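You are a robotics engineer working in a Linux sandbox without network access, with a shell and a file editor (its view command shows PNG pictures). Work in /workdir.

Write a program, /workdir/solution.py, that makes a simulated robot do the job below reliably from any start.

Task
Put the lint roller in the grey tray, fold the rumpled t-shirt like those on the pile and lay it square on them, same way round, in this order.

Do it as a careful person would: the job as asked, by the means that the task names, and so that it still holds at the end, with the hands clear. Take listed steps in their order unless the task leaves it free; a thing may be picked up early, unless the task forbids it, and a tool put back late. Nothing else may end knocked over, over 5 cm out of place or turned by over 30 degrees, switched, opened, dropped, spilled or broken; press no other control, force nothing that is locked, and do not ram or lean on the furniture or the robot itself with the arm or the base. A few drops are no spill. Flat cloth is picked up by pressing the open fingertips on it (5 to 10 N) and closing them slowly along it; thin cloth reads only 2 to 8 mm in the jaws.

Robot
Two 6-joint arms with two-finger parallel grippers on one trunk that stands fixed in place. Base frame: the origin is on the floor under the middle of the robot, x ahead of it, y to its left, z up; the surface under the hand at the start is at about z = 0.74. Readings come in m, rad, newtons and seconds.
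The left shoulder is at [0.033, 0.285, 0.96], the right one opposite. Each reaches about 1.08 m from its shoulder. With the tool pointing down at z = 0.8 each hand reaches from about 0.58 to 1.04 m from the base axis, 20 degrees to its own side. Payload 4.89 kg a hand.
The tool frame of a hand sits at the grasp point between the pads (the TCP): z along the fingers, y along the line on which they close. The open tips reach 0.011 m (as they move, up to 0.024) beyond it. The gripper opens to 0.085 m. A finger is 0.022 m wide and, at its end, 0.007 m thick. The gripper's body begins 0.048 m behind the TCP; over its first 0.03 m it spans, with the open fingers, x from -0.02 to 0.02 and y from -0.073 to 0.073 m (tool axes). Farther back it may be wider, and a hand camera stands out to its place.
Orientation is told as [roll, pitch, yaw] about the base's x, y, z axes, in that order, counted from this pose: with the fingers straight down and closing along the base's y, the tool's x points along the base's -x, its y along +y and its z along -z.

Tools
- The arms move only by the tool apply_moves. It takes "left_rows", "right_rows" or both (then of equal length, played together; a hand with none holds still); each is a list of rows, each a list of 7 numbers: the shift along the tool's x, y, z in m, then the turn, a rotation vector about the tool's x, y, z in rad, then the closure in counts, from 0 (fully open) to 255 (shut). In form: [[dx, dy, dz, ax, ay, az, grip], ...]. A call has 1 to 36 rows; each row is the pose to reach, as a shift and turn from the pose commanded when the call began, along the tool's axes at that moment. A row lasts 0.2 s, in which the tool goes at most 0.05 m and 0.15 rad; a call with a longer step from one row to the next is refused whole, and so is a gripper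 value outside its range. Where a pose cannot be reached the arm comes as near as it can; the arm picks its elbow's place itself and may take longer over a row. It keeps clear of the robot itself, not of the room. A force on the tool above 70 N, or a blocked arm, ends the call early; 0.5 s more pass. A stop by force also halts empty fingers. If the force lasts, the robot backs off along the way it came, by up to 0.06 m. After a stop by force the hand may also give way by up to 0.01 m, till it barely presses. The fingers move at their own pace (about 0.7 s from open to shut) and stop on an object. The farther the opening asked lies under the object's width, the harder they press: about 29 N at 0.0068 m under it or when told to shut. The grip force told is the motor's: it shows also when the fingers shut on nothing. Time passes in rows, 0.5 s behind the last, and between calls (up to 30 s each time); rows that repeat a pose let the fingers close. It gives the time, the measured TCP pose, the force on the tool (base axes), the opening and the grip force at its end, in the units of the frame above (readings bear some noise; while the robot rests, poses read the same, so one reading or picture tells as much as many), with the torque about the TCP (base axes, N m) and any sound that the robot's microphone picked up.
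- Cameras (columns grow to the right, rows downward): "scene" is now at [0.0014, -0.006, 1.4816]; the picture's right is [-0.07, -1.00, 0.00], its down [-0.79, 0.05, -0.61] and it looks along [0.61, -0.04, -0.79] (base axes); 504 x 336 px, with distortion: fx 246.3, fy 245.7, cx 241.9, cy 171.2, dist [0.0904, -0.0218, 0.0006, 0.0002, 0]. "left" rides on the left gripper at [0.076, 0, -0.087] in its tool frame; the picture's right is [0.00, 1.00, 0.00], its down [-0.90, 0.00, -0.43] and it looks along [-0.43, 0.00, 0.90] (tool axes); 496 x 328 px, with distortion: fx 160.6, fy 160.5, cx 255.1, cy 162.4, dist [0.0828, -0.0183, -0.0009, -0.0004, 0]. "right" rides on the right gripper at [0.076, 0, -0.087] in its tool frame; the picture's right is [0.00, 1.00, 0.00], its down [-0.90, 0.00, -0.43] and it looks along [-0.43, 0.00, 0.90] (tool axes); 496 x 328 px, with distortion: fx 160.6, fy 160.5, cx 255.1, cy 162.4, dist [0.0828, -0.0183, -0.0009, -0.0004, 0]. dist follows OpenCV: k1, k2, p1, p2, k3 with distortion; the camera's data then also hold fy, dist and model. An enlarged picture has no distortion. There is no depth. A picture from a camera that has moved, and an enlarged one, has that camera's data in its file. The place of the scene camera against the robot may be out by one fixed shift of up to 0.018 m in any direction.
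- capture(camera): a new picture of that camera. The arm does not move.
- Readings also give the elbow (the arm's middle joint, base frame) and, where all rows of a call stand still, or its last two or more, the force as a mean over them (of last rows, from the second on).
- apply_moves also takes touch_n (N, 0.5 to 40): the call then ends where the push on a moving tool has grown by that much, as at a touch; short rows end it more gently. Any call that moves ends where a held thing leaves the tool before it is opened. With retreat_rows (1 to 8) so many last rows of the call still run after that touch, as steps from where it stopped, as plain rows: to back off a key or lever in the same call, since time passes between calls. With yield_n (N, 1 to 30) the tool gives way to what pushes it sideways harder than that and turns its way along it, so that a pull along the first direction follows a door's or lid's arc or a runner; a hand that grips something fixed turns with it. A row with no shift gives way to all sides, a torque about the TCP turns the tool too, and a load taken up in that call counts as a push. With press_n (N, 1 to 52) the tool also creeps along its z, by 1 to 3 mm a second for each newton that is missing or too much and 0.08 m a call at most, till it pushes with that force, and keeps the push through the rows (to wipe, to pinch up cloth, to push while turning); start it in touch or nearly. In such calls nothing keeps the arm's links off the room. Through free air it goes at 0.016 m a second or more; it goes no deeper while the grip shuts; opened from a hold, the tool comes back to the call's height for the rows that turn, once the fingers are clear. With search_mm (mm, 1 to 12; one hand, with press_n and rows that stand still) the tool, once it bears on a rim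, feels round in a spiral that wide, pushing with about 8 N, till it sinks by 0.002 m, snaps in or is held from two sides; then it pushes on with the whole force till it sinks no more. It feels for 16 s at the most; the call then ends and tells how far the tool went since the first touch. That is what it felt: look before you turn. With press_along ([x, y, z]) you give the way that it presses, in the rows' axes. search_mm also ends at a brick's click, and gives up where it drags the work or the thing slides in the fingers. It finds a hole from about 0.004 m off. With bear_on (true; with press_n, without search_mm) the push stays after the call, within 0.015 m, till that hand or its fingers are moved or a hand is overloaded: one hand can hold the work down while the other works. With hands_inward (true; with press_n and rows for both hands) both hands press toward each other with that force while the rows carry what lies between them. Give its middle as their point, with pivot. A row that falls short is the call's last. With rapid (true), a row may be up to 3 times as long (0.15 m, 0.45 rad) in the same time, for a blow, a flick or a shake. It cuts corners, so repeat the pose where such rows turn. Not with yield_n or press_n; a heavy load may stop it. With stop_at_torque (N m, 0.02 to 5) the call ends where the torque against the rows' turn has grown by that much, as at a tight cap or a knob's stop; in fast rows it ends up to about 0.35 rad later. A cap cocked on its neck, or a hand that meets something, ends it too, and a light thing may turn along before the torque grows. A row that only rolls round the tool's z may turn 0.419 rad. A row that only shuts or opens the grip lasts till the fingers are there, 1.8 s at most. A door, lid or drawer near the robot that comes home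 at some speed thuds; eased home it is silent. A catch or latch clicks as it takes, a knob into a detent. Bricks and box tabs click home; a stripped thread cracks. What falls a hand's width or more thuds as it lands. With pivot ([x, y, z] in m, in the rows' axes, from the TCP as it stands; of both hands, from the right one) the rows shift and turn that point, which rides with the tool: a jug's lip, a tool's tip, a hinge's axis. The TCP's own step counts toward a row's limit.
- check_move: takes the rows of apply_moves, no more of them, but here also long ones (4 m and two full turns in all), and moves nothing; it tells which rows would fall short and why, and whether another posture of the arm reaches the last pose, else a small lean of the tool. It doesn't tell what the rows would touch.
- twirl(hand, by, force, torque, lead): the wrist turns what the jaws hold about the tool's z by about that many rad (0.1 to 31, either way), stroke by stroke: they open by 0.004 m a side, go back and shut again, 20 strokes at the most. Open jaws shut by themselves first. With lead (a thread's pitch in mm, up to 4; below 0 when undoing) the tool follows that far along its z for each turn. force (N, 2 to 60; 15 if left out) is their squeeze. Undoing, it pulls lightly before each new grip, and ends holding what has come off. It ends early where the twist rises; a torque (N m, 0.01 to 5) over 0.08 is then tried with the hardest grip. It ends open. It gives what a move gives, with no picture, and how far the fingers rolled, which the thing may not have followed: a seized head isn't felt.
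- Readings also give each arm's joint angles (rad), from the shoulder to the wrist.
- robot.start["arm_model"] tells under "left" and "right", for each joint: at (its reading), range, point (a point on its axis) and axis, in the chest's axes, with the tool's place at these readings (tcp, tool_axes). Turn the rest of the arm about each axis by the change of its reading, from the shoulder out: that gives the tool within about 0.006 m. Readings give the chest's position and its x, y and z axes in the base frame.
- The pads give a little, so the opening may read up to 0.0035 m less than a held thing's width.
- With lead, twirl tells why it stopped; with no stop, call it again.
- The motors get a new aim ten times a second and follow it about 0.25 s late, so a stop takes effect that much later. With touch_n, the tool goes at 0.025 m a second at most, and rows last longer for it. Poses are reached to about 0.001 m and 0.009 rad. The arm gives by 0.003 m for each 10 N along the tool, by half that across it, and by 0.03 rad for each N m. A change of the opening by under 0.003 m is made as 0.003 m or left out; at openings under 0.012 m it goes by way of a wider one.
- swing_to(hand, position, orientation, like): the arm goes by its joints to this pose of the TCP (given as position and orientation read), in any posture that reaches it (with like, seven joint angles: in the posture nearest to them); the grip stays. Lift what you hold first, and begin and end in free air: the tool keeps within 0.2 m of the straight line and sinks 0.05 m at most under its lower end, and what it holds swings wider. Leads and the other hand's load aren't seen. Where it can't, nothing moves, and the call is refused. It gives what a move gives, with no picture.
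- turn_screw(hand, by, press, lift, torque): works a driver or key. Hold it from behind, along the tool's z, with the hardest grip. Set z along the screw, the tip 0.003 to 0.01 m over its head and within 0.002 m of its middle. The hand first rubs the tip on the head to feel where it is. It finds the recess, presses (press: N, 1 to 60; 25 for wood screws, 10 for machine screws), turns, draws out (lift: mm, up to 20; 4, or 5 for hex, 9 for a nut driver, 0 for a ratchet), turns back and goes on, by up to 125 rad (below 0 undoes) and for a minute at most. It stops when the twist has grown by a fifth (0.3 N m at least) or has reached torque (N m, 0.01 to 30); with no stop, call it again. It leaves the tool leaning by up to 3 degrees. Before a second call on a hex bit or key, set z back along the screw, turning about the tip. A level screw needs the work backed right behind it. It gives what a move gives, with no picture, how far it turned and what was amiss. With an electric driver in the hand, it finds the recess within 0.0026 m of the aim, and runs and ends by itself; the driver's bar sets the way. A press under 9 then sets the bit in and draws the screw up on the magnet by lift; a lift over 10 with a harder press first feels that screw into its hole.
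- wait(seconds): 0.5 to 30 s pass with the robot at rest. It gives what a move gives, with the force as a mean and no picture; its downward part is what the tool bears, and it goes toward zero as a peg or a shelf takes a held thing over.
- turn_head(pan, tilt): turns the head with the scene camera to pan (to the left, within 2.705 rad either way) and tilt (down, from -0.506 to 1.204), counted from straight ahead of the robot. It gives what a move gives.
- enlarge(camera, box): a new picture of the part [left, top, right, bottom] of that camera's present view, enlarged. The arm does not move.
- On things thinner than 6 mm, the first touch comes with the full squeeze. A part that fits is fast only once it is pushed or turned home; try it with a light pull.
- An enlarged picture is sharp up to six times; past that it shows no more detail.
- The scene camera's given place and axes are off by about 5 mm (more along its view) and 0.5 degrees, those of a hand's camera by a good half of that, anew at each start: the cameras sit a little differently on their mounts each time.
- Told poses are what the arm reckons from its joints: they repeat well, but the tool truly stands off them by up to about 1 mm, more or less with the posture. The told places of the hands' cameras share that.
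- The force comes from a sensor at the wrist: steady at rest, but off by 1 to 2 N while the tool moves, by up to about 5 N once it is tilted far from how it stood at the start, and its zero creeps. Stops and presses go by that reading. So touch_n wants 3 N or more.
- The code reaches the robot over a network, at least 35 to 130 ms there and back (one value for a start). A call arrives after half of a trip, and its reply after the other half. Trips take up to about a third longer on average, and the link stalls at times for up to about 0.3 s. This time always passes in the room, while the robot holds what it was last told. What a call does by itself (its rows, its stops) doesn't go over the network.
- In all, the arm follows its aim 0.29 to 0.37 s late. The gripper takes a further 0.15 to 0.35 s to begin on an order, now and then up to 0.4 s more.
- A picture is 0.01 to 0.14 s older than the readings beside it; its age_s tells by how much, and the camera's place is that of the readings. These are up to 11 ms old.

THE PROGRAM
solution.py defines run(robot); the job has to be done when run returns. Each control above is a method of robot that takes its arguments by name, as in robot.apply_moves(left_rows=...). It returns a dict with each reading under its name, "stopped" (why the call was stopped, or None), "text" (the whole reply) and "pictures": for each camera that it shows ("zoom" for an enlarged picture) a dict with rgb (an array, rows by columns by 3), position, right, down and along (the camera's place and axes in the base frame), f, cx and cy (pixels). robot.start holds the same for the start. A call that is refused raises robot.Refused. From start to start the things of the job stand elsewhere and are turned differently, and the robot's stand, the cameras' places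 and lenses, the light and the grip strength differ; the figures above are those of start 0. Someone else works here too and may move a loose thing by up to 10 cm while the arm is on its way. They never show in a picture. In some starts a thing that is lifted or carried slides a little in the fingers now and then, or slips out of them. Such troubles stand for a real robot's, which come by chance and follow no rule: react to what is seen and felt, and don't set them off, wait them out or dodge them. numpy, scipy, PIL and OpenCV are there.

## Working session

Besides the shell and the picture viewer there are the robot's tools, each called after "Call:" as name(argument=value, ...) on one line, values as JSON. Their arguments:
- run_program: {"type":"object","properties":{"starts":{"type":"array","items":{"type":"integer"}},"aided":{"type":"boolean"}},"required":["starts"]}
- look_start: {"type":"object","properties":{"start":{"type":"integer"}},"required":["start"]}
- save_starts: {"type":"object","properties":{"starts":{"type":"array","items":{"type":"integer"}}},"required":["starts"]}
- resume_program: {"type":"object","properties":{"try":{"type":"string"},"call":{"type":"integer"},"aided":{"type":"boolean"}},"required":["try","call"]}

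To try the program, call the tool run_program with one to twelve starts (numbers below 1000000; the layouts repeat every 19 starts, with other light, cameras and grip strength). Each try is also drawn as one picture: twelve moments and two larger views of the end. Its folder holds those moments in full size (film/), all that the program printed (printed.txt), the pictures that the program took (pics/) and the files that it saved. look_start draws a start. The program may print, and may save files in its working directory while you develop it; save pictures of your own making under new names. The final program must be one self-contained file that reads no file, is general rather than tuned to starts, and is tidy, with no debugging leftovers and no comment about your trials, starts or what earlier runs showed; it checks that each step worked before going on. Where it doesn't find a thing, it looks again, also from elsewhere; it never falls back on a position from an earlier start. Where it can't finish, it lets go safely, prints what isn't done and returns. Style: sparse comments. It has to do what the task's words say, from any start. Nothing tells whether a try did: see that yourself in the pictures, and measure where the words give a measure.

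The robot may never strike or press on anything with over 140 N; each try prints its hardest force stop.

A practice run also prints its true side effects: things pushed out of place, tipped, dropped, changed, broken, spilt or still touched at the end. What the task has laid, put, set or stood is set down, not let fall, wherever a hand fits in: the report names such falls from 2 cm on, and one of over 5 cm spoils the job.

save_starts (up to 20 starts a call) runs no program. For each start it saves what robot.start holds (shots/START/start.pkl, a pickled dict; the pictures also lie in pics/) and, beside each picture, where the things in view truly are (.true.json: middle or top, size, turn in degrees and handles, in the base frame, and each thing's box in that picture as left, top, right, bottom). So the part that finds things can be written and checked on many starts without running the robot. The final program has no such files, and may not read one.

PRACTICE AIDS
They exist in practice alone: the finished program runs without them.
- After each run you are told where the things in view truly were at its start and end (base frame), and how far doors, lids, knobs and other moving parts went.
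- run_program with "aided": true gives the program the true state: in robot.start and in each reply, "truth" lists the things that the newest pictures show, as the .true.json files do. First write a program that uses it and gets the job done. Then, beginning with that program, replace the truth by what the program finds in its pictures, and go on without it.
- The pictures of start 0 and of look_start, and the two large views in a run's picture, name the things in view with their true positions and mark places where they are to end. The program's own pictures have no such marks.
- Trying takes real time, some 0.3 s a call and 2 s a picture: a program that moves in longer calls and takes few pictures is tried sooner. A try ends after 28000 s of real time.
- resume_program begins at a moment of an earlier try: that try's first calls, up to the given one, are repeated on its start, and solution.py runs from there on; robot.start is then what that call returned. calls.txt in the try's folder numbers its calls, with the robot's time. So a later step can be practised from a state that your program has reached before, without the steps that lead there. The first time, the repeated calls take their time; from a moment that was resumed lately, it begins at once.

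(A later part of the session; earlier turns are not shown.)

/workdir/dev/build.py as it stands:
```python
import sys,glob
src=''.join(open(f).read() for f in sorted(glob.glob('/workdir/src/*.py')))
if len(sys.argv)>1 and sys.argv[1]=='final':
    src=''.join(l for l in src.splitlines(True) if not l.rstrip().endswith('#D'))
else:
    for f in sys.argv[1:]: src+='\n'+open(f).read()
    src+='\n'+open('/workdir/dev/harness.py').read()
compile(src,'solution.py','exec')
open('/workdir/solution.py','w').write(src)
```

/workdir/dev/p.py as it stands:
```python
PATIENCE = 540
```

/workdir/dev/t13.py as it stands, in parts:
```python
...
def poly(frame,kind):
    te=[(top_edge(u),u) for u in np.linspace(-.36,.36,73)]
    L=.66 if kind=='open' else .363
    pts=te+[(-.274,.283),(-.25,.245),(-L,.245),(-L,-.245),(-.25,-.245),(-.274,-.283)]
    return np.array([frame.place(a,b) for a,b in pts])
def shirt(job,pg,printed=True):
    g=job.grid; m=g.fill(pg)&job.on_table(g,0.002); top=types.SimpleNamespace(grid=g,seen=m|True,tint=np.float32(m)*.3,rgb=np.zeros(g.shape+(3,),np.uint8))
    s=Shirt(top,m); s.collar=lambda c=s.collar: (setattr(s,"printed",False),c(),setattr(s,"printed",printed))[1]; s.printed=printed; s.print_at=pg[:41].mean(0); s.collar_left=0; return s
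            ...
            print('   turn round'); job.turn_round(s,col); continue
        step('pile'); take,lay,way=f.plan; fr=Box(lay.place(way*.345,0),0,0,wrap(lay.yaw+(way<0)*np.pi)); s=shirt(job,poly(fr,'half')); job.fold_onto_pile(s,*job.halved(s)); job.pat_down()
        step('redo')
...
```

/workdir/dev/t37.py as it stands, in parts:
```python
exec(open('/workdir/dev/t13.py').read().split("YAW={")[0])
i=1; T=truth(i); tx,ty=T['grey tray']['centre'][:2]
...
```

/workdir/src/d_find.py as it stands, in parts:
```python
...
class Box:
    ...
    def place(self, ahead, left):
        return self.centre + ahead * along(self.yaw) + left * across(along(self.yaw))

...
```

```bash
cd /workdir; cat src/d_find.py
```

```text
WOOD_TINT, CLOTH_TINT = -0.31, 0.26


def colour_cast(pictures):
    """How far a camera's tints are off, judged by the wooden top."""
    values = np.concatenate([tint(p['rgb'])[~p['hidden'] & (p['rgb'].max(2) > 70)] for p in pictures])
    values = values[values < -0.2]
    if len(values) < 2000:
        return 0.0
    counts, edges = np.histogram(values, np.arange(-0.5, -0.245, 0.005))
    return float(edges[np.argmax(ndimage.gaussian_filter1d(np.float32(counts), 3))] - WOOD_TINT)


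class Map:
    """One or more pictures laid on a level plane; each cell is taken from the steepest view of it."""

    def __init__(self, grid, pictures, z):
        self.grid, self.z = grid, z
        self.rgb = np.zeros(grid.shape + (3,), np.uint8)
        self.tint = np.zeros(grid.shape, np.float32)
        best = np.full(grid.shape, np.inf, np.float32)
        for picture in pictures:
            rgb, seen = grid.view(picture, z)
            x, y, height = picture['position'] - at((0, 0), z)
            cost = np.float32(np.hypot(grid.xy[..., 0] - x, grid.xy[..., 1] - y) / height + picture['doubt'])
            take = seen & (cost < best)
            best[take] = cost[take]
            self.rgb[take] = rgb[take]
            self.tint[take] = (tint(rgb) - picture['cast'])[take]
        self.seen = np.isfinite(best)
        self.wood = self.seen & (self.tint < -0.225)
        self.blue = self.seen & (self.tint > 0.12)

    def cloth(self, within=True):
        """Blue parts out to their true edges, with prints and dark folds filled in."""
        grid = self.grid
        core = grid.morph(self.blue & within, cv2.MORPH_OPEN, 0.004)
        mask = grid.morph(core, cv2.MORPH_DILATE, 0.008) & self.seen & (self.tint > -0.06) & within
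        return ndimage.binary_fill_holes(mask)


class Box:
    """A rectangle on a plane; its length runs along the heading yaw."""

    def __init__(self, centre, length, width, yaw):
        self.centre, self.length, self.width, self.yaw = np.array(centre, float), length, width, yaw

    @classmethod
    def around(cls, points):
        centre, (a, b), angle = cv2.minAreaRect(np.float32(points))
        yaw = np.radians(angle) + (0 if a >= b else np.pi / 2)
        return cls(centre, max(a, b), min(a, b), wrap(yaw, np.pi))

    def place(self, ahead, left):
        return self.centre + ahead * along(self.yaw) + left * across(along(self.yaw))

    def local(self, points):
        return (np.asarray(points) - self.centre) @ np.array([along(self.yaw), across(along(self.yaw))]).T

    def corners(self, margin=0.0):
        a, b = self.length / 2 + margin, self.width / 2 + margin
        return np.array([self.place(a, b), self.place(a, -b), self.place(-a, -b), self.place(-a, b)])


def find_table(top):
    """Near, far, right and left bounds of the wooden top."""
    grid = top.grid
    parts = grid.blobs(grid.morph(top.wood, cv2.MORPH_OPEN, 0.012), 0.03)
    if not parts:
        return None
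    wood = np.any(parts, 0)
    rows = np.flatnonzero(wood.sum(1) * grid.cell > 0.3)
    columns = np.flatnonzero(wood.sum(0) * grid.cell > 0.15)
    if not len(rows) or not len(columns):
        return None
    (near, right), (far, left) = grid.places([[columns[0], rows[0]], [columns[-1], rows[-1]]])
    return near, far, right, left


def grey_things(top, table):
    grid = top.grid
    cloth = grid.morph(top.cloth(), cv2.MORPH_DILATE, 0.006)
    mask = top.seen & (top.tint > -0.17) & ~cloth & table
    return grid.blobs(ndimage.binary_fill_holes(grid.morph(mask, cv2.MORPH_OPEN, 0.005)), 0.003)


def whole(top, mask):
    """Nothing of the thing can be hidden or out of the picture."""
    return bool(top.seen[top.grid.morph(mask, cv2.MORPH_DILATE, 0.008)].all())


def find_tray(top, table):
    for mask in grey_things(top, table):
        box = Box.around(top.grid.outline(mask))
        if 0.24 < box.length < 0.4 and 0.09 < box.width < 0.2 and whole(top, mask):
            return box
    return None


def find_roller(top, table):
    """A box whose heading points from the handle to the roll."""
    grid = top.grid
    for mask in grey_things(top, table):
        points = grid.xy[mask].astype(float)
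        middle = points.mean(0)
        axis = np.linalg.svd(points - middle, full_matrices=False)[2][0]
        for _ in range(2):
            s = (points - middle) @ axis
            low, high = s.min(), s.max()
            ends = [points[abs(s - low - part * (high - low)) < 0.02] for part in (0.2, 0.75)]
            if min(map(len, ends)) == 0:
                break
            if len(ends[0]) > len(ends[1]):
                axis = -axis
        else:
            handle, roll = (end.mean(0) for end in ends)
            width = len(ends[1]) * grid.cell ** 2 / 0.04
            if 0.17 < high - low < 0.28 and 0.035 < width < 0.08 and whole(top, mask):
                axis = unit(roll - handle)
                s = (points - handle) @ axis
                return Box(handle + axis * (s.min() + s.max()) / 2, np.ptp(s), width, heading(axis))
    return None


def fit_box(points, yaw):
    """The rectangle that the middle parts of an outline's four sides follow."""
    box = Box.around(points)
    if abs(wrap(box.yaw - yaw, np.pi)) > np.pi / 4:
        box = Box(box.centre, box.width, box.length, box.yaw + np.pi / 2)
    box.yaw = yaw + wrap(box.yaw - yaw, np.pi)
    for _ in range(3):
        a, b = box.local(points).T
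        sides = [(a, b, abs(b) < 0.42 * box.width, 1), (b, a, abs(a) < 0.42 * box.length, -1)]
        edges, turns = [], []
        for depth, run, middle, sense in sides:
            for sign in (1, -1):
                on = middle & (sign * depth > 0)
                if on.sum() < 10:
                    return box
                edges.append(np.mean(depth[on]))
                turns.append((-sense * np.polyfit(run[on], depth[on], 1)[0], np.ptp(run[on]) ** 3))
        turn = np.average([t for t, _ in turns], weights=[w for _, w in turns])
        box = Box(box.place((edges[0] + edges[1]) / 2, (edges[2] + edges[3]) / 2),
                  edges[0] - edges[1], edges[2] - edges[3], box.yaw + turn)
    return box


def agreed_cloth(grid, pictures, z, within):
    """Cloth is where every picture that shows a place shows cloth there; this undoes most parallax."""
    tops = [Map(grid, [picture], z) for picture in pictures]
    cloth = [top.cloth(within) for top in tops]
    return np.any(cloth, 0) & ~np.any([top.seen & ~c for top, c in zip(tops, cloth)], 0)


def find_pile(grid, cloth):
    """The piece of cloth with the squarest outline."""
    found = []
    for mask in grid.blobs(cloth, 0.06):
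        box = Box.around(grid.outline(mask))
        found.append((grid.area(mask) / (box.length * box.width), mask))
    if not found:
        return None
    fullness, mask = max(found, key=lambda item: item[0])
    return mask if fullness > 0.8 else None


def find_roll(top, within):
    """The roller's white roll alone, for where it lies on something else."""
    grid = top.grid
    neutral = top.seen & (abs(top.tint) < 0.14) & within
    if grid.area(neutral) < 0.003:
        return None
    light = top.rgb.min(2)
    peak = np.percentile(light[neutral], 100 * (1 - 0.001 / grid.area(neutral)))
    for part in (0.72, 0.78, 0.84, 0.9):
        for mask in grid.blobs(grid.morph(neutral & (light > part * peak), cv2.MORPH_OPEN, 0.011), 0.0025):
            box = Box.around(grid.outline(mask))
            if 0.085 < box.length < 0.135 and 0.03 < box.width < 0.068:
                return box
    return None


# The shirt seen from the middle between its collar's tips: places as (ahead, left).
SHIRT_LENGTH, SHIRT_WIDTH = 0.66, 0.49
TOP_EDGE = np.array([(-0.017, 0.0), (-0.013, 0.04), (0.0, 0.072), (-0.015, 0.095), (-0.029, 0.13), (-0.07, 0.21), (-0.16, 0.36)])
CUFF_END = (-0.274, 0.283)
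PRINT_AT, PRINT_AREA = np.array([(-0.19, 0.03)]), 0.007


def top_edge(left):
    return np.interp(np.abs(left), TOP_EDGE[:, 1], TOP_EDGE[:, 0])


def top_part(start, end):
    left = np.linspace(start, end, 45)
    return np.stack([top_edge(left), left], 1)


class Shirt:
    """What a map shows of the loose shirt."""

    def __init__(self, top, mask, sure=None):
        self.grid, self.mask, self.sure = top.grid, mask, mask if sure is None else sure
        self.whole, self.miss, self.collar_left = whole(top, mask), np.inf, 0.0
        self.outline = self.grid.outline(mask)
        self.points = self.grid.xy[mask].astype(float)
        self.centre = self.points.mean(0)
        self.depth = self.grid.cell * np.where(mask, ndimage.distance_transform_edt(mask) - 0.5,
                                               0.5 - ndimage.distance_transform_edt(~mask))
        letters = (self.depth > 0.012) & top.seen & (top.tint < 0.1)
        letters &= top.rgb[..., 0] > 1.6 * np.median(top.rgb[..., 0][mask])
        self.print_area = self.grid.area(letters)
        self.printed = self.print_area > 0.002
        self.print_at = self.grid.xy[letters].mean(0) if self.printed else None

    def inside(self, points):
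        """How far within the outline these places lie."""
        cells = (np.asarray(points) - self.grid.low) / self.grid.cell
        return ndimage.map_coordinates(self.depth, np.moveaxis(cells, -1, 0), order=1, mode='nearest')

    def fit(self, shape, yaws):
        """Lay a piece of the shirt's edge, given as (ahead, left), along the outline at about one of these headings.

        Returns the shirt's frame and how far the edge misses the outline; a misplaced print counts as a miss too."""
        def places(points, centre, yaw):
            ahead = np.stack([np.cos(yaw), np.sin(yaw)], -1)[..., None, :]
            return centre[..., None, :] + points[:, :1] * ahead + points[:, 1:] * ahead[..., ::-1] * (-1, 1)

        def doubt(centre, yaw):
            if not self.printed:
                return 0.0
            off = np.linalg.norm(places(PRINT_AT, centre, yaw)[..., 0, :] - self.print_at, axis=-1)
            return 0.06 * np.maximum(off - 0.035 - 0.15 * max(1 - self.print_area / PRINT_AREA, 0), 0)

        def refined(seed):
            fit = optimize.least_squares(lambda pose: self.inside(places(shape, pose[:2], pose[2])), seed,
                                         loss='soft_l1', f_scale=0.003, x_scale=(1, 1, 8), max_nfev=25)
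            return Box(fit.x[:2], 0, 0, wrap(fit.x[2])), np.sqrt(np.mean(fit.fun ** 2)) + doubt(fit.x[:2], fit.x[2])
        yaw = np.tile(yaws, (len(self.outline[::2]), 1))
        centre = self.outline[::2, None] - places(shape, np.zeros(2), yaw)[..., len(shape) // 2, :]
        rough = np.mean(abs(self.inside(places(shape, centre, yaw))), -1) + doubt(centre, yaw)
        seeds = sorted(map(tuple, np.argwhere(rough == ndimage.minimum_filter(rough, (7, 5)))), key=rough.__getitem__)
        return min((refined([*centre[seed], yaw[seed]]) for seed in seeds[:6]), key=lambda found: found[1])

    def collar(self):
        """The shirt's frame, by the collar or else by the shoulder and sleeve on the robot's side; None if neither shows."""
        frame, miss = self.fit(top_part(-0.14, 0.14), np.arange(-np.pi, np.pi, 0.08))
        shoulder = np.vstack([top_part(0.03, 0.34), np.linspace(TOP_EDGE[-1], CUFF_END, 9)[1:-2]])
        for side in (1, -1) if miss > 0.003 else ():
            other, other_miss = self.fit(shoulder * (1, side), side * np.arange(0.9, 2.8, 0.06))
            if other_miss < miss:
                frame, miss = other if norm(other.centre - frame.centre) > 0.03 else frame, other_miss
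        self.miss = miss
        return frame if miss < (0.0085 if self.print_area > 0.7 * PRINT_AREA else 0.004) else None

    def cover(self, frame, near):
        """The part of the spread-out body that the cloth fills, as far as that lies beyond the table's near edge."""
        places = np.array([frame.place(ahead, left) for ahead in np.linspace(-0.09, 0.02 - SHIRT_LENGTH, 20)
                           for left in np.linspace(-0.47, 0.47, 16) * SHIRT_WIDTH])
        seen = places[:, 0] > near + 0.01
        return float(np.mean(self.inside(places[seen]) > 0)) if seen.mean() > 0.6 else 0.0

    def edge(self, start, way):
        """Where a line from a place within leaves the cloth."""
        steps = np.arange(0, 0.7, 0.001)
        out = np.flatnonzero(self.inside(start + steps[:, None] * way) < 0)
        return start + steps[out[0] if len(out) else -1] * way

    def back_edge(self, collar):
        """The collar's frame set square to the edge opposite, how far off that is, and how uneven."""
        lefts = np.linspace(-0.13, 0.13, 14)
        aheads = collar.local([self.edge(collar.place(-0.15, left), -along(collar.yaw)) for left in lefts])[:, 0]
        slope, ahead = np.polyfit(lefts, aheads, 1)
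        return Box(collar.centre, 0, 0, collar.yaw - np.arctan(slope)), -ahead, np.std(aheads - slope * lefts)

    def folded(self, yaw):
        """The box of a folded shirt that lies about along that heading, out to the collar's tips; else None."""
        box = fit_box(self.outline, yaw)
        collar, miss = self.fit(top_part(-0.1, 0.1), box.yaw + np.array([-0.08, 0, 0.08, np.pi - 0.08, np.pi, np.pi + 0.08]))
        if miss > 0.008 or not 0.2 < box.width < 0.4 or abs(wrap(box.yaw - collar.yaw, np.pi)) > 0.35:
            return None
        box.yaw = collar.yaw + wrap(box.yaw - collar.yaw, np.pi)
        (front, self.collar_left), back = box.local(collar.centre), -box.length / 2
        return Box(box.place((front + back) / 2, 0), front - back, box.width, box.yaw)

    def sides(self, box, stations):
        """How far the cloth reaches to the left and to the right of the box's axis at these places along it."""
        left = across(along(box.yaw))
        return np.array([[box.local(self.edge(box.place(ahead, 0), way * left))[1] for ahead in stations] for way in (1, -1)])

    def proud(self, box):
        """How far the cloth sticks out of that box."""
        return float((abs(box.local(self.outline)) - (box.length / 2, box.width / 2)).max())

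    def sharpest_tip(self, free):
        """The end of the cloth that stands out most, those toward the robot and well within the free part first."""
        outline, body = self.grid.outline(self.sure), self.grid.morph(self.sure, cv2.MORPH_OPEN, 0.03)
        cells = tuple(np.int32(np.round((outline - self.grid.low) / self.grid.cell)).T)
        beyond = self.grid.cell * ndimage.distance_transform_edt(~body)[cells] if body.any() else 0
        room = np.minimum(self.grid.cell * ndimage.distance_transform_edt(free)[cells], 0.04)
        offset = outline - self.centre
        return outline[np.argmax(free[cells] + beyond + 3 * room + 0.15 * np.linalg.norm(offset, axis=1) - 0.15 * offset[:, 0])]

    def near_corner(self, collar):
        """The hem's corner on the robot's side."""
        ahead, left = collar.local(self.outline).T
        return self.outline[np.argmax(np.sign(np.sin(collar.yaw)) * left - ahead)]

    def inward(self, tip):
        return unit(self.points[np.linalg.norm(self.points - tip, axis=1) < 0.05].mean(0) - tip)
```

```bash
cd /workdir; cat src/e_job.py
```

```text
# ---------------------------------------------------------------- the table and its rigid things

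ROLL, BALANCE, ROLL_MIDDLE = 0.0255, 0.035, 0.055
TRAY_FLOOR, TRAY_RIM = 0.004, 0.028
DRIFT = 0.3


class Bench:
    """Looking at the table; moving the roller, the tray and the pile."""

    def __init__(self, robot):
        self.robot = robot
        self.hands = Hands(robot)
        self.go = self.hands.go
        self.z = 0.74
        self.cast = {}
        self.roller_yaw = 0.0
        self.dice = np.random.default_rng(0)
        self.first = [self.label(camera, robot.start['pictures'][camera]) for camera in HANDS + ('scene',)]

    def label(self, camera, picture):
        picture = dict(picture, rgb=np.ascontiguousarray(picture['rgb'], np.uint8),
                       position=np.array(picture['position'], float), doubt=float(camera == 'scene'))
        picture['hidden'] = robot_mask(picture, self.hands)
        if camera not in self.cast:
            self.cast[camera] = colour_cast([picture])
        picture['cast'] = self.cast[camera]
        return picture

    def picture(self, camera):
        return self.label(camera, self.robot.capture(camera=camera)['pictures'][camera])

    def enlarged(self, camera, picture, points):
        """A sharper picture of the part of the view that holds these points."""
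        height, width = picture['rgb'].shape[:2]
        uv = project(picture, points)
        low = np.clip(uv.min(0) - 3, 0, (width - 30, height - 20))
        high = np.clip(uv.max(0) + 3, low + (30, 20), (width, height))
        reply = self.robot.enlarge(camera=camera, box=[int(v) for v in (*low, *high)])
        return self.label(camera, reply['pictures']['zoom'])

    def over(self, h, xy, height):
        """A goal from which the hand's camera has that place in the clear part of its view."""
        arm = self.hands.arm[h]
        x, y = max(xy[0], 0.36), xy[1]
        for _ in range(40):
            for lean in np.arange(0, 0.36, 0.05):
                p = np.array([x - 0.9 * height * np.tan(lean), y, self.z + height])
                if arm.reaches(p, tool(0, lean), 0.025):
                    return Goal(p, tool(0, lean), OPEN)
            x, y = (x, y) + 0.02 * unit(arm.base[:2] - (x, y))
        raise Trouble(f'the {h} hand cannot look at {np.round(xy, 2)}')

    def rest(self, h):
        """A place out of the other hand's way."""
        y = max(self.table[3] - 0.1, 0.45) if h == 'left' else min(self.table[2] + 0.15, -0.45)
        return self.over(h, (0.45, y), 0.4)

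    def on_table(self, grid, margin=0.012):
        near, far, right, left = self.table
        return grid.fill([(near + margin, right + margin), (far - margin, right + margin),
                          (far - margin, left - margin), (near + margin, left - margin)])

    def survey(self):
        room = Grid((0.1, -1.3), (1.5, 1.3), 0.006)
        self.table = find_table(Map(room, self.first, self.z))
        for pan in (0.0, 0.6, -0.6):
            if self.table is None:
                self.robot.turn_head(pan=pan, tilt=0.85)
                self.table = find_table(Map(room, [self.picture('scene')], self.z))
        if self.table is None:
            raise Trouble('the table is not in sight')
        near, far, right, left = self.table
        for shift in (0.0, 0.1, -0.08):
            self.go(Leg(left=self.over('left', (near + 0.24 + shift, left - 0.3), 0.44),
                        right=self.over('right', (near + 0.3 + shift, right + 0.33), 0.46), pace=FAST))
            self.cast = {'scene': self.cast['scene']}
            pictures = [self.picture(h) for h in HANDS]
            seen = find_table(Map(room, pictures, self.z))
            if seen is None:
                continue
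            self.table = (seen[0], far, seen[2], seen[3])
            self.grid = Grid((seen[0] - 0.15, seen[2] - 0.03), (far, seen[3] + 0.03), 0.003)
            top = Map(self.grid, pictures, self.z + 0.03)
            table = self.on_table(self.grid)
            self.tray, pile = find_tray(top, table), find_pile(self.grid, top.cloth(table))
            save('survey', top.rgb) #D
            if self.tray is not None and pile is not None:
                self.pile = Box.around(self.grid.outline(pile))
                return
        raise Trouble('the tray or the pile is not in sight')

    def feel_pile(self):
        """The pile's height, by a light touch."""
        hands, spot, opening = self.hands, self.pile.place(-0.1, 0), 0.04
        self.go(Leg(right=Goal(at(spot, self.z + 0.16), tool(), opening), pace=FAST),
                Leg(right=Goal(at(spot, self.z + 0.1))))
        if not self.go(Leg(right=Goal(at(spot, self.z + 0.03)), pace=0.0025), touch_n=4):
            raise Trouble('the pile was not felt')
        p, R = hands.pose('right')
        self.pile_z = p[2] - fingertip_depth(R, opening)
        self.go(Leg(right=Goal(at(spot, self.z + 0.2)), pace=FAST))

    def see_pile(self, z, views, bound=np.inf):
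        """The cloth at the pile's place and right of that bound, on the plane at height z; views are (ahead, left, height)."""
        pile, pictures = self.pile, []
        for ahead, left, height in views:
            self.go(Leg(right=self.over('right', pile.place(ahead, left), height), pace=FAST))
            pictures.append(self.enlarged('right', self.picture('right'), [at(c, z) for c in pile.corners(0.11)]))
        grid = Grid(pile.centre - 0.35, pile.centre + 0.35, 0.002)
        top = Map(grid, pictures, z)
        save('pile', top.rgb) #D
        within = grid.fill(pile.corners(0.11)) & self.on_table(grid, -0.02) & (grid.xy[..., 1] < bound - 0.016)
        mask = find_pile(grid, agreed_cloth(grid, pictures, z, within))
        return Shirt(top, mask) if mask is not None and whole(top, mask) else None

    def measure_pile(self, z, bound=np.inf):
        """Find the outline of the pile's top, which is at about that height."""
        for view in ((0.01, 0, 0.42), (-0.04, 0.12, 0.5), (0.07, -0.06, 0.5)):
            seen = self.see_pile(z - 0.004, [view], bound)
            box = seen and seen.folded(self.pile.yaw)
            if box is not None:
                self.pile = box
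                note('pile', box.centre, box.length, box.width, np.degrees(box.yaw), z, seen.printed and box.local(seen.print_at), 1e4 * seen.print_area, true_pile()) #D
                return seen
        raise Trouble('the pile is not in sight')

    def pushing_pose(self, ends, yaw, way):
        """Orientation, opening and height with which both fingers push the lowest shirt between these places."""
        arm = self.hands.arm['right']
        for tilt in np.arange(0, 0.61, 0.03):
            R = rotation(-tilt * at(across(along(yaw)), 0)) @ tool(yaw + way * np.pi / 2)
            opening = min(OPEN, 0.01 / max(np.sin(tilt), 0.01))
            z = self.z + 0.003 + fingertip_depth(R, opening)
            if all(arm.reaches(at(xy, z + dz), R) for xy in ends for dz in (0, 0.06)):
                return R, opening, z
        raise Trouble('the side of the pile is out of reach')

    def push_pile(self, goal, z, bound=np.inf):
        """Push the pile sideways toward that box with the flats of the fingers, then look at it."""
        pile = self.pile
        yaw = pile.yaw + np.clip(wrap(goal.yaw - pile.yaw), -0.2, 0.2)
        ahead = along(yaw)
        sideways = (goal.centre - pile.centre) @ across(ahead)
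        way, distance = np.sign(sideways), abs(sideways)
        normal = way * across(ahead)
        drift = np.clip((goal.centre - pile.centre) @ ahead / distance, -DRIFT, DRIFT)
        contact = pile.place(0.008 - 0.4 * drift * pile.width, -way * pile.width / 2)
        path = normal + drift * ahead
        begin = contact - 0.045 * normal
        R, opening, level = self.pushing_pose([begin, contact + distance * path], yaw, way)
        if R[2, 2] > -0.999:
            distance = min(distance, 0.1)
        end = contact + distance * path - 0.014 * normal
        note('push', distance, drift, np.arccos(-R[2, 2]), opening) #D
        self.go(Leg(left=self.rest('left'), right=Goal(at(begin, level + 0.14), R, opening), pace=FAST),
                Leg(right=Goal(at(begin, level + 0.05))))
        touched = self.go(Leg(right=Goal(at(begin, level))), touch_n=6)
        if self.hands.p['right'][2] > level + 0.006:
            end = begin
        else:
            level += 0.002 * touched
            self.go(Leg(right=Goal(at(contact - 0.014 * normal, level)), pace=0.012), Leg(right=Goal(at(end, level)), pace=0.018))
            self.pile = Box(pile.centre + distance * path, pile.length, pile.width, yaw)
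        self.go(Leg(right=Goal(at(end - 0.03 * normal, level + 0.01))), Leg(right=Goal(at(end - 0.04 * normal, level + 0.15))))
        self.measure_pile(z, bound)

    def bring_pile(self, goal, z):
        """A push drifts only so far lengthwise, so a lengthwise error is taken out in a zigzag."""
        for _ in range(8):
            ahead, left = goal.local(self.pile.centre)
            if abs(left) < 0.018 and abs(ahead) < 0.03:
                return
            zigzag = abs(ahead) > 0.025 + DRIFT * abs(left) and left < 0.03
            self.push_pile(Box(goal.place(ahead / 2, 0.12), 0, 0, goal.yaw) if zigzag else goal, z)
        if norm(self.pile.centre - goal.centre) > 0.04:
            raise Trouble('the pile does not come to its place')

    def search(self, finder, z, near):
        """Look for a thing from where the hands are, then from other places."""
        x, y = near
        for offset in (None, (0.0, 0.42), (0.1, 0.5), (-0.1, 0.36), (0.22, 0.45)):
            if offset is not None:
                middle = np.clip(y, self.table[2] + 0.4, self.table[3] - 0.3)
                self.go(Leg({h: self.over(h, (x + offset[0], middle + 0.22 * SIDE[h]), offset[1]) for h in HANDS}, FAST))
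            pictures = [self.picture(h) for h in HANDS]
            pictures.sort(key=lambda picture: norm(picture['position'][:2] - near))
            for views in ([pictures[0]], [pictures[1]], pictures):
                found = finder(Map(self.grid, views, z), self.on_table(self.grid, 0.004))
                if found is not None:
                    return found
        return None

    def see_tray(self):
        """Look at the tray from above. Returns the roller if that lies in it or on it."""
        self.go(Leg(left=self.over('left', self.tray.place(0.01, 0), 0.32), pace=FAST))
        top = Map(self.grid, [self.picture('left')], self.z + TRAY_RIM)
        save('tray', top.rgb) #D
        tray = find_tray(top, self.on_table(self.grid, 0.004)) or self.search(find_tray, self.z + TRAY_RIM, self.tray.centre)
        roll = find_roll(top, self.grid.fill((tray or self.tray).corners(0.08)))
        if tray is None and roll is None:
            raise Trouble('the tray is not in sight')
        if tray is not None and (roll is None or tray.length < self.tray.length + 0.015):
            self.tray = tray
        note('tray', tray and (tray.centre, tray.length, tray.width, np.degrees(tray.yaw)), roll and (roll.centre, roll.length, roll.width, np.degrees(roll.yaw))) #D
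        return roll and self.with_handle(roll, top)

    def with_handle(self, roll, top):
        """The whole roller of a roll: its handle lies on the side with no wood or cloth, else as it last lay."""
        def grey(yaw):
            handle = Box(roll.centre - 0.11 * along(yaw), 0.08, 0.016, yaw)
            cells = top.grid.fill(handle.corners()) & top.seen
            return np.mean(abs(top.tint[cells]) < 0.14) if cells.any() else 0.5
        yaw = self.roller_yaw + wrap(roll.yaw - self.roller_yaw, np.pi)
        if grey(yaw + np.pi) > grey(yaw) + 0.3:
            yaw += np.pi
        return Box(roll.centre - ROLL_MIDDLE * along(yaw), 0.216, roll.width, yaw)

    def in_tray(self, roller):
        ends = self.tray.local([roller.place(way * roller.length / 2, 0) for way in (1, -1)])
        return bool(np.all(abs(ends) < (self.tray.length / 2 - 0.004, self.tray.width / 2 - 0.015)))

    def roller_anywhere(self, top, table):
        roller = find_roller(top, table)
        roll = None if roller else find_roll(top, table)
        return roller or (roll and self.with_handle(roll, top))

    def roller_plan(self, roller):
        """The hand, grip and laying pose with the least lean."""
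        grip = at(roller.place(BALANCE, 0), self.z + ROLL + 0.002)
        options = []
        for h, arm in self.hands.arm.items():
            for lean, flip, ahead in itertools.product(np.arange(-0.6, 0.61, 0.05), (0, np.pi), (0, np.pi)):
                yaw, turn = wrap(roller.yaw + flip), wrap(self.tray.yaw + ahead - roller.yaw)
                if abs(yaw) > 2.2 or abs(yaw + turn) > 2.9:
                    continue
                spot = at(self.tray.centre + BALANCE * along(roller.yaw + turn), grip[2] + TRAY_FLOOR)
                options.append((abs(lean) + 0.2 * abs(turn) + 0.1 * abs(yaw), h, tool(yaw, lean), spot, tool(yaw + turn, lean), turn))
        for _, h, R, spot, laid, turn in sorted(options, key=lambda option: option[0]):
            if all(self.hands.arm[h].reaches(p + dz * UP, pose) for p, pose in ((grip, R), (spot, laid)) for dz in (0, 0.12)):
                return h, grip, R, spot, laid, roller.yaw + turn
        raise Trouble('the lint roller is out of reach')

    def carry_roller(self, roller):
        """One try at taking the roller and laying it in the tray."""
        hands = self.hands
        h, grip, R, spot, laid, yaw = self.roller_plan(roller)
        opening = 0.068 if norm(roller.centre - self.tray.centre) < 0.15 else OPEN
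        self.roller_yaw = roller.yaw
        self.go(Leg({h: Goal(grip + 0.16 * UP, R, opening), OTHER[h]: self.rest(OTHER[h])}, FAST))
        try:
            self.go(Leg({h: Goal(grip + 0.06 * UP)}))
            top = Map(self.grid, [self.picture(h)], self.z + ROLL)
            roll = self.grid.fill(Box(roller.place(ROLL_MIDDLE, 0), 0.085, 0.03, roller.yaw).corners()) & top.seen
            if roll.any() and np.mean(abs(top.tint[roll]) < 0.14) < 0.7:
                raise Trouble('the lint roller is no longer there')
            self.go(Leg({h: Goal(grip)}, 0.005), touch_n=6)
            self.go(Leg({h: Goal(opening=SHUT)}))
            note('roller gap', hands.gap(h), hands.p[h]) #D
            if abs(hands.gap(h) - 2 * ROLL) > 0.008:
                raise Trouble('the fingers are not on the roll')
            above = self.z + 0.15
            self.go(Leg({h: Goal(at(grip, above))}, 0.03), Leg({h: Goal(at(spot, above), laid)}), Leg({h: Goal(spot + 0.035 * UP)}, 0.03))
            self.roller_yaw = yaw
            self.go(Leg({h: Goal(spot - 0.003 * UP)}, 0.004), touch_n=4)
        finally:
            self.go(Leg({h: Goal(opening=0.066)}), Leg({h: Goal(at(hands.p[h], self.z + 0.2))}))
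        if h == 'right':
            self.go(Leg(right=self.rest(h), pace=FAST))

    def stow_roller(self):
        roller = self.see_tray()
        near = (self.tray.centre + 2 * self.pile.centre) / 3
        for _ in range(7):
            if roller is not None and self.in_tray(roller):
                return
            roller = roller or self.search(self.roller_anywhere, self.z + ROLL, near)
            if roller is None:
                raise Trouble('the lint roller is not in sight')
            note('roller', roller.centre, np.degrees(roller.yaw)) #D
            near = roller.centre
            try:
                self.carry_roller(roller)
            except Trouble as trouble:
                print('Trying the lint roller again:', trouble)
                note('TROUBLE', trouble) #D
                self.go(Leg(right=self.over('right', (near[0], min(near[1], self.tray.centre[1] - 0.4)), 0.42),
                            left=self.rest('left'), pace=FAST))
            roller = self.see_tray()
        if roller is None or not self.in_tray(roller):
            raise Trouble('the lint roller is not in the tray')

    def slide_tray(self, goal):
        """Take the tray by its left wall, beside the roller's handle, and slide it to that place."""
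        hands = self.hands
        for _ in range(3):
            shift = goal - self.tray.centre
            if norm(shift) < 0.025:
                return
            grip = at(self.tray.place(-0.03 * np.cos(self.roller_yaw - self.tray.yaw), self.tray.width / 2 - 0.004), self.z + 0.036)
            R = self.hands.arm['left'].lean_to_reach(grip + at(shift, 0), tool(self.tray.yaw), 0.5)
            if R is None:
                break
            self.go(Leg(left=Goal(grip + 0.09 * UP, R, 0.03), pace=FAST), Leg(left=Goal(grip + 0.025 * UP)))
            if not self.go(Leg(left=Goal(grip), pace=0.005), touch_n=6):
                self.go(Leg(left=Goal(opening=SHUT)))
                note('tray gap', hands.gap('left')) #D
                if 0.0015 < hands.gap('left') < 0.01:
                    self.go(Leg(left=Goal(grip + at(shift, 0)), pace=0.02))
                    self.tray.centre = self.tray.centre + shift
            self.go(Leg(left=Goal(opening=0.025)), Leg(left=Goal(hands.p['left'] + 0.12 * UP)))
            self.see_tray()
        if norm(goal - self.tray.centre) > 0.04:
            raise Trouble('the tray does not slide to its place')
```

```bash
cd /workdir; python3 - <<'E'
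s=open('dev/t13.py').read()
s=s.replace("s=shirt(job,poly(fr,'half')); job.fold_onto_pile","s=shirt(job,poly(fr,'half')); s.print_at=fr.place(-.19,.03); job.fold_onto_pile")
open('dev/t13.py','w').write(s)
E
python3 dev/build.py dev/p.py; TWO=1 timeout 500 python3 dev/t13.py 7 1 2 6 2>&1 | cut -c1-220 | grep -v '^   first\|^   open' | tail -40
```

```text
   pile [0. 0.]
clock 287 167 [('room', 0), ('shake', 158), ('turn', 26), ('turn2', 24), ('halve', 20), ('pile', 47), ('redo', 0), ('home', 11)] cpu 3.2
===== 1 -1
   turn round
===== 1 1
# halve [array([ 0.60548239, -0.11199376]), array([ 1.00548204, -0.11146418])] 90.076 [0.75  0.215] -90.0 1.0
# goal [ 0.762 -0.321] 0.96
# push 0.1 -0.212 0.18 0.056
# push 0.274 -0.212 0.0 0.085
# push 0.374 0.212 0.0 0.085
   pile [0. 0.]
clock 308 173 [('room', 0), ('shake', 164), ('turn', 26), ('turn2', 25), ('halve', 25), ('pile', 56), ('redo', 0), ('home', 13)] cpu 6.0
===== 2 -1
# push 0.035 -0.03 0.0 0.085
# halve [array([0.45272104, 0.29749274]), array([0.85074916, 0.33716159])] -84.308 [0.7   0.325] -90.0 1.0
# goal [ 0.672 -0.203] 0.32
# push 0.035 0.03 0.0 0.085
   pile [0. 0.]
clock 285 167 [('room', 8), ('shake', 163), ('turn', 25), ('turn2', 24), ('halve', 20), ('pile', 37), ('redo', 0), ('home', 9)] cpu 4.0
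===== 2 1
# push 0.035 -0.03 0.0 0.085
# halve [array([0.51035543, 0.29782112]), array([0.90835038, 0.33782131])] -84.261 [0.7   0.056] -90.0 -1.0
# goal [ 0.672 -0.203] 0.96
# push 0.035 0.03 0.0 0.085
   pile [0. 0.]
clock 285 167 [('room', 8), ('shake', 163), ('turn', 25), ('turn2', 24), ('halve', 20), ('pile', 37), ('redo', 0), ('home', 9)] cpu 3.7
===== 6 -1
# halve [array([ 0.374     , -0.02422803]), array([ 0.774     , -0.02422802])] -90.0 [0.6   0.247] -90.0 1.0
# goal [ 0.456 -0.288] 0.332
# push 0.26 0.03 0.0 0.085
# push 0.26 -0.03 0.0 0.085
   pile [0. 0.]
clock 286 167 [('room', 0), ('shake', 161), ('turn', 25), ('turn2', 24), ('halve', 19), ('pile', 47), ('redo', 0), ('home', 11)] cpu 3.7
===== 6 1
# halve [array([0.37384347, 0.02894729]), array([0.77384314, 0.02946196])] 90.074 [0.55  0.026] 90.0 1.0
# goal [ 0.456 -0.208] 0.36
# push 0.34 0.03 0.0 0.085
# push 0.34 -0.03 0.0 0.085
   pile [0. 0.]
clock 289 167 [('room', 0), ('shake', 161), ('turn', 25), ('turn2', 24), ('halve', 20), ('pile', 47), ('redo', 0), ('home', 12)] cpu 3.6
```

```bash
cd /workdir; cp -r src old/src_024; python3 dev/build.py dev/p.py; grep -n "PATIENCE" solution.py
```

```text
1392:STEPS, PATIENCE = 60, 900
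1619:        return PATIENCE - self.hands.now['clock']
1750:PATIENCE = 540
```

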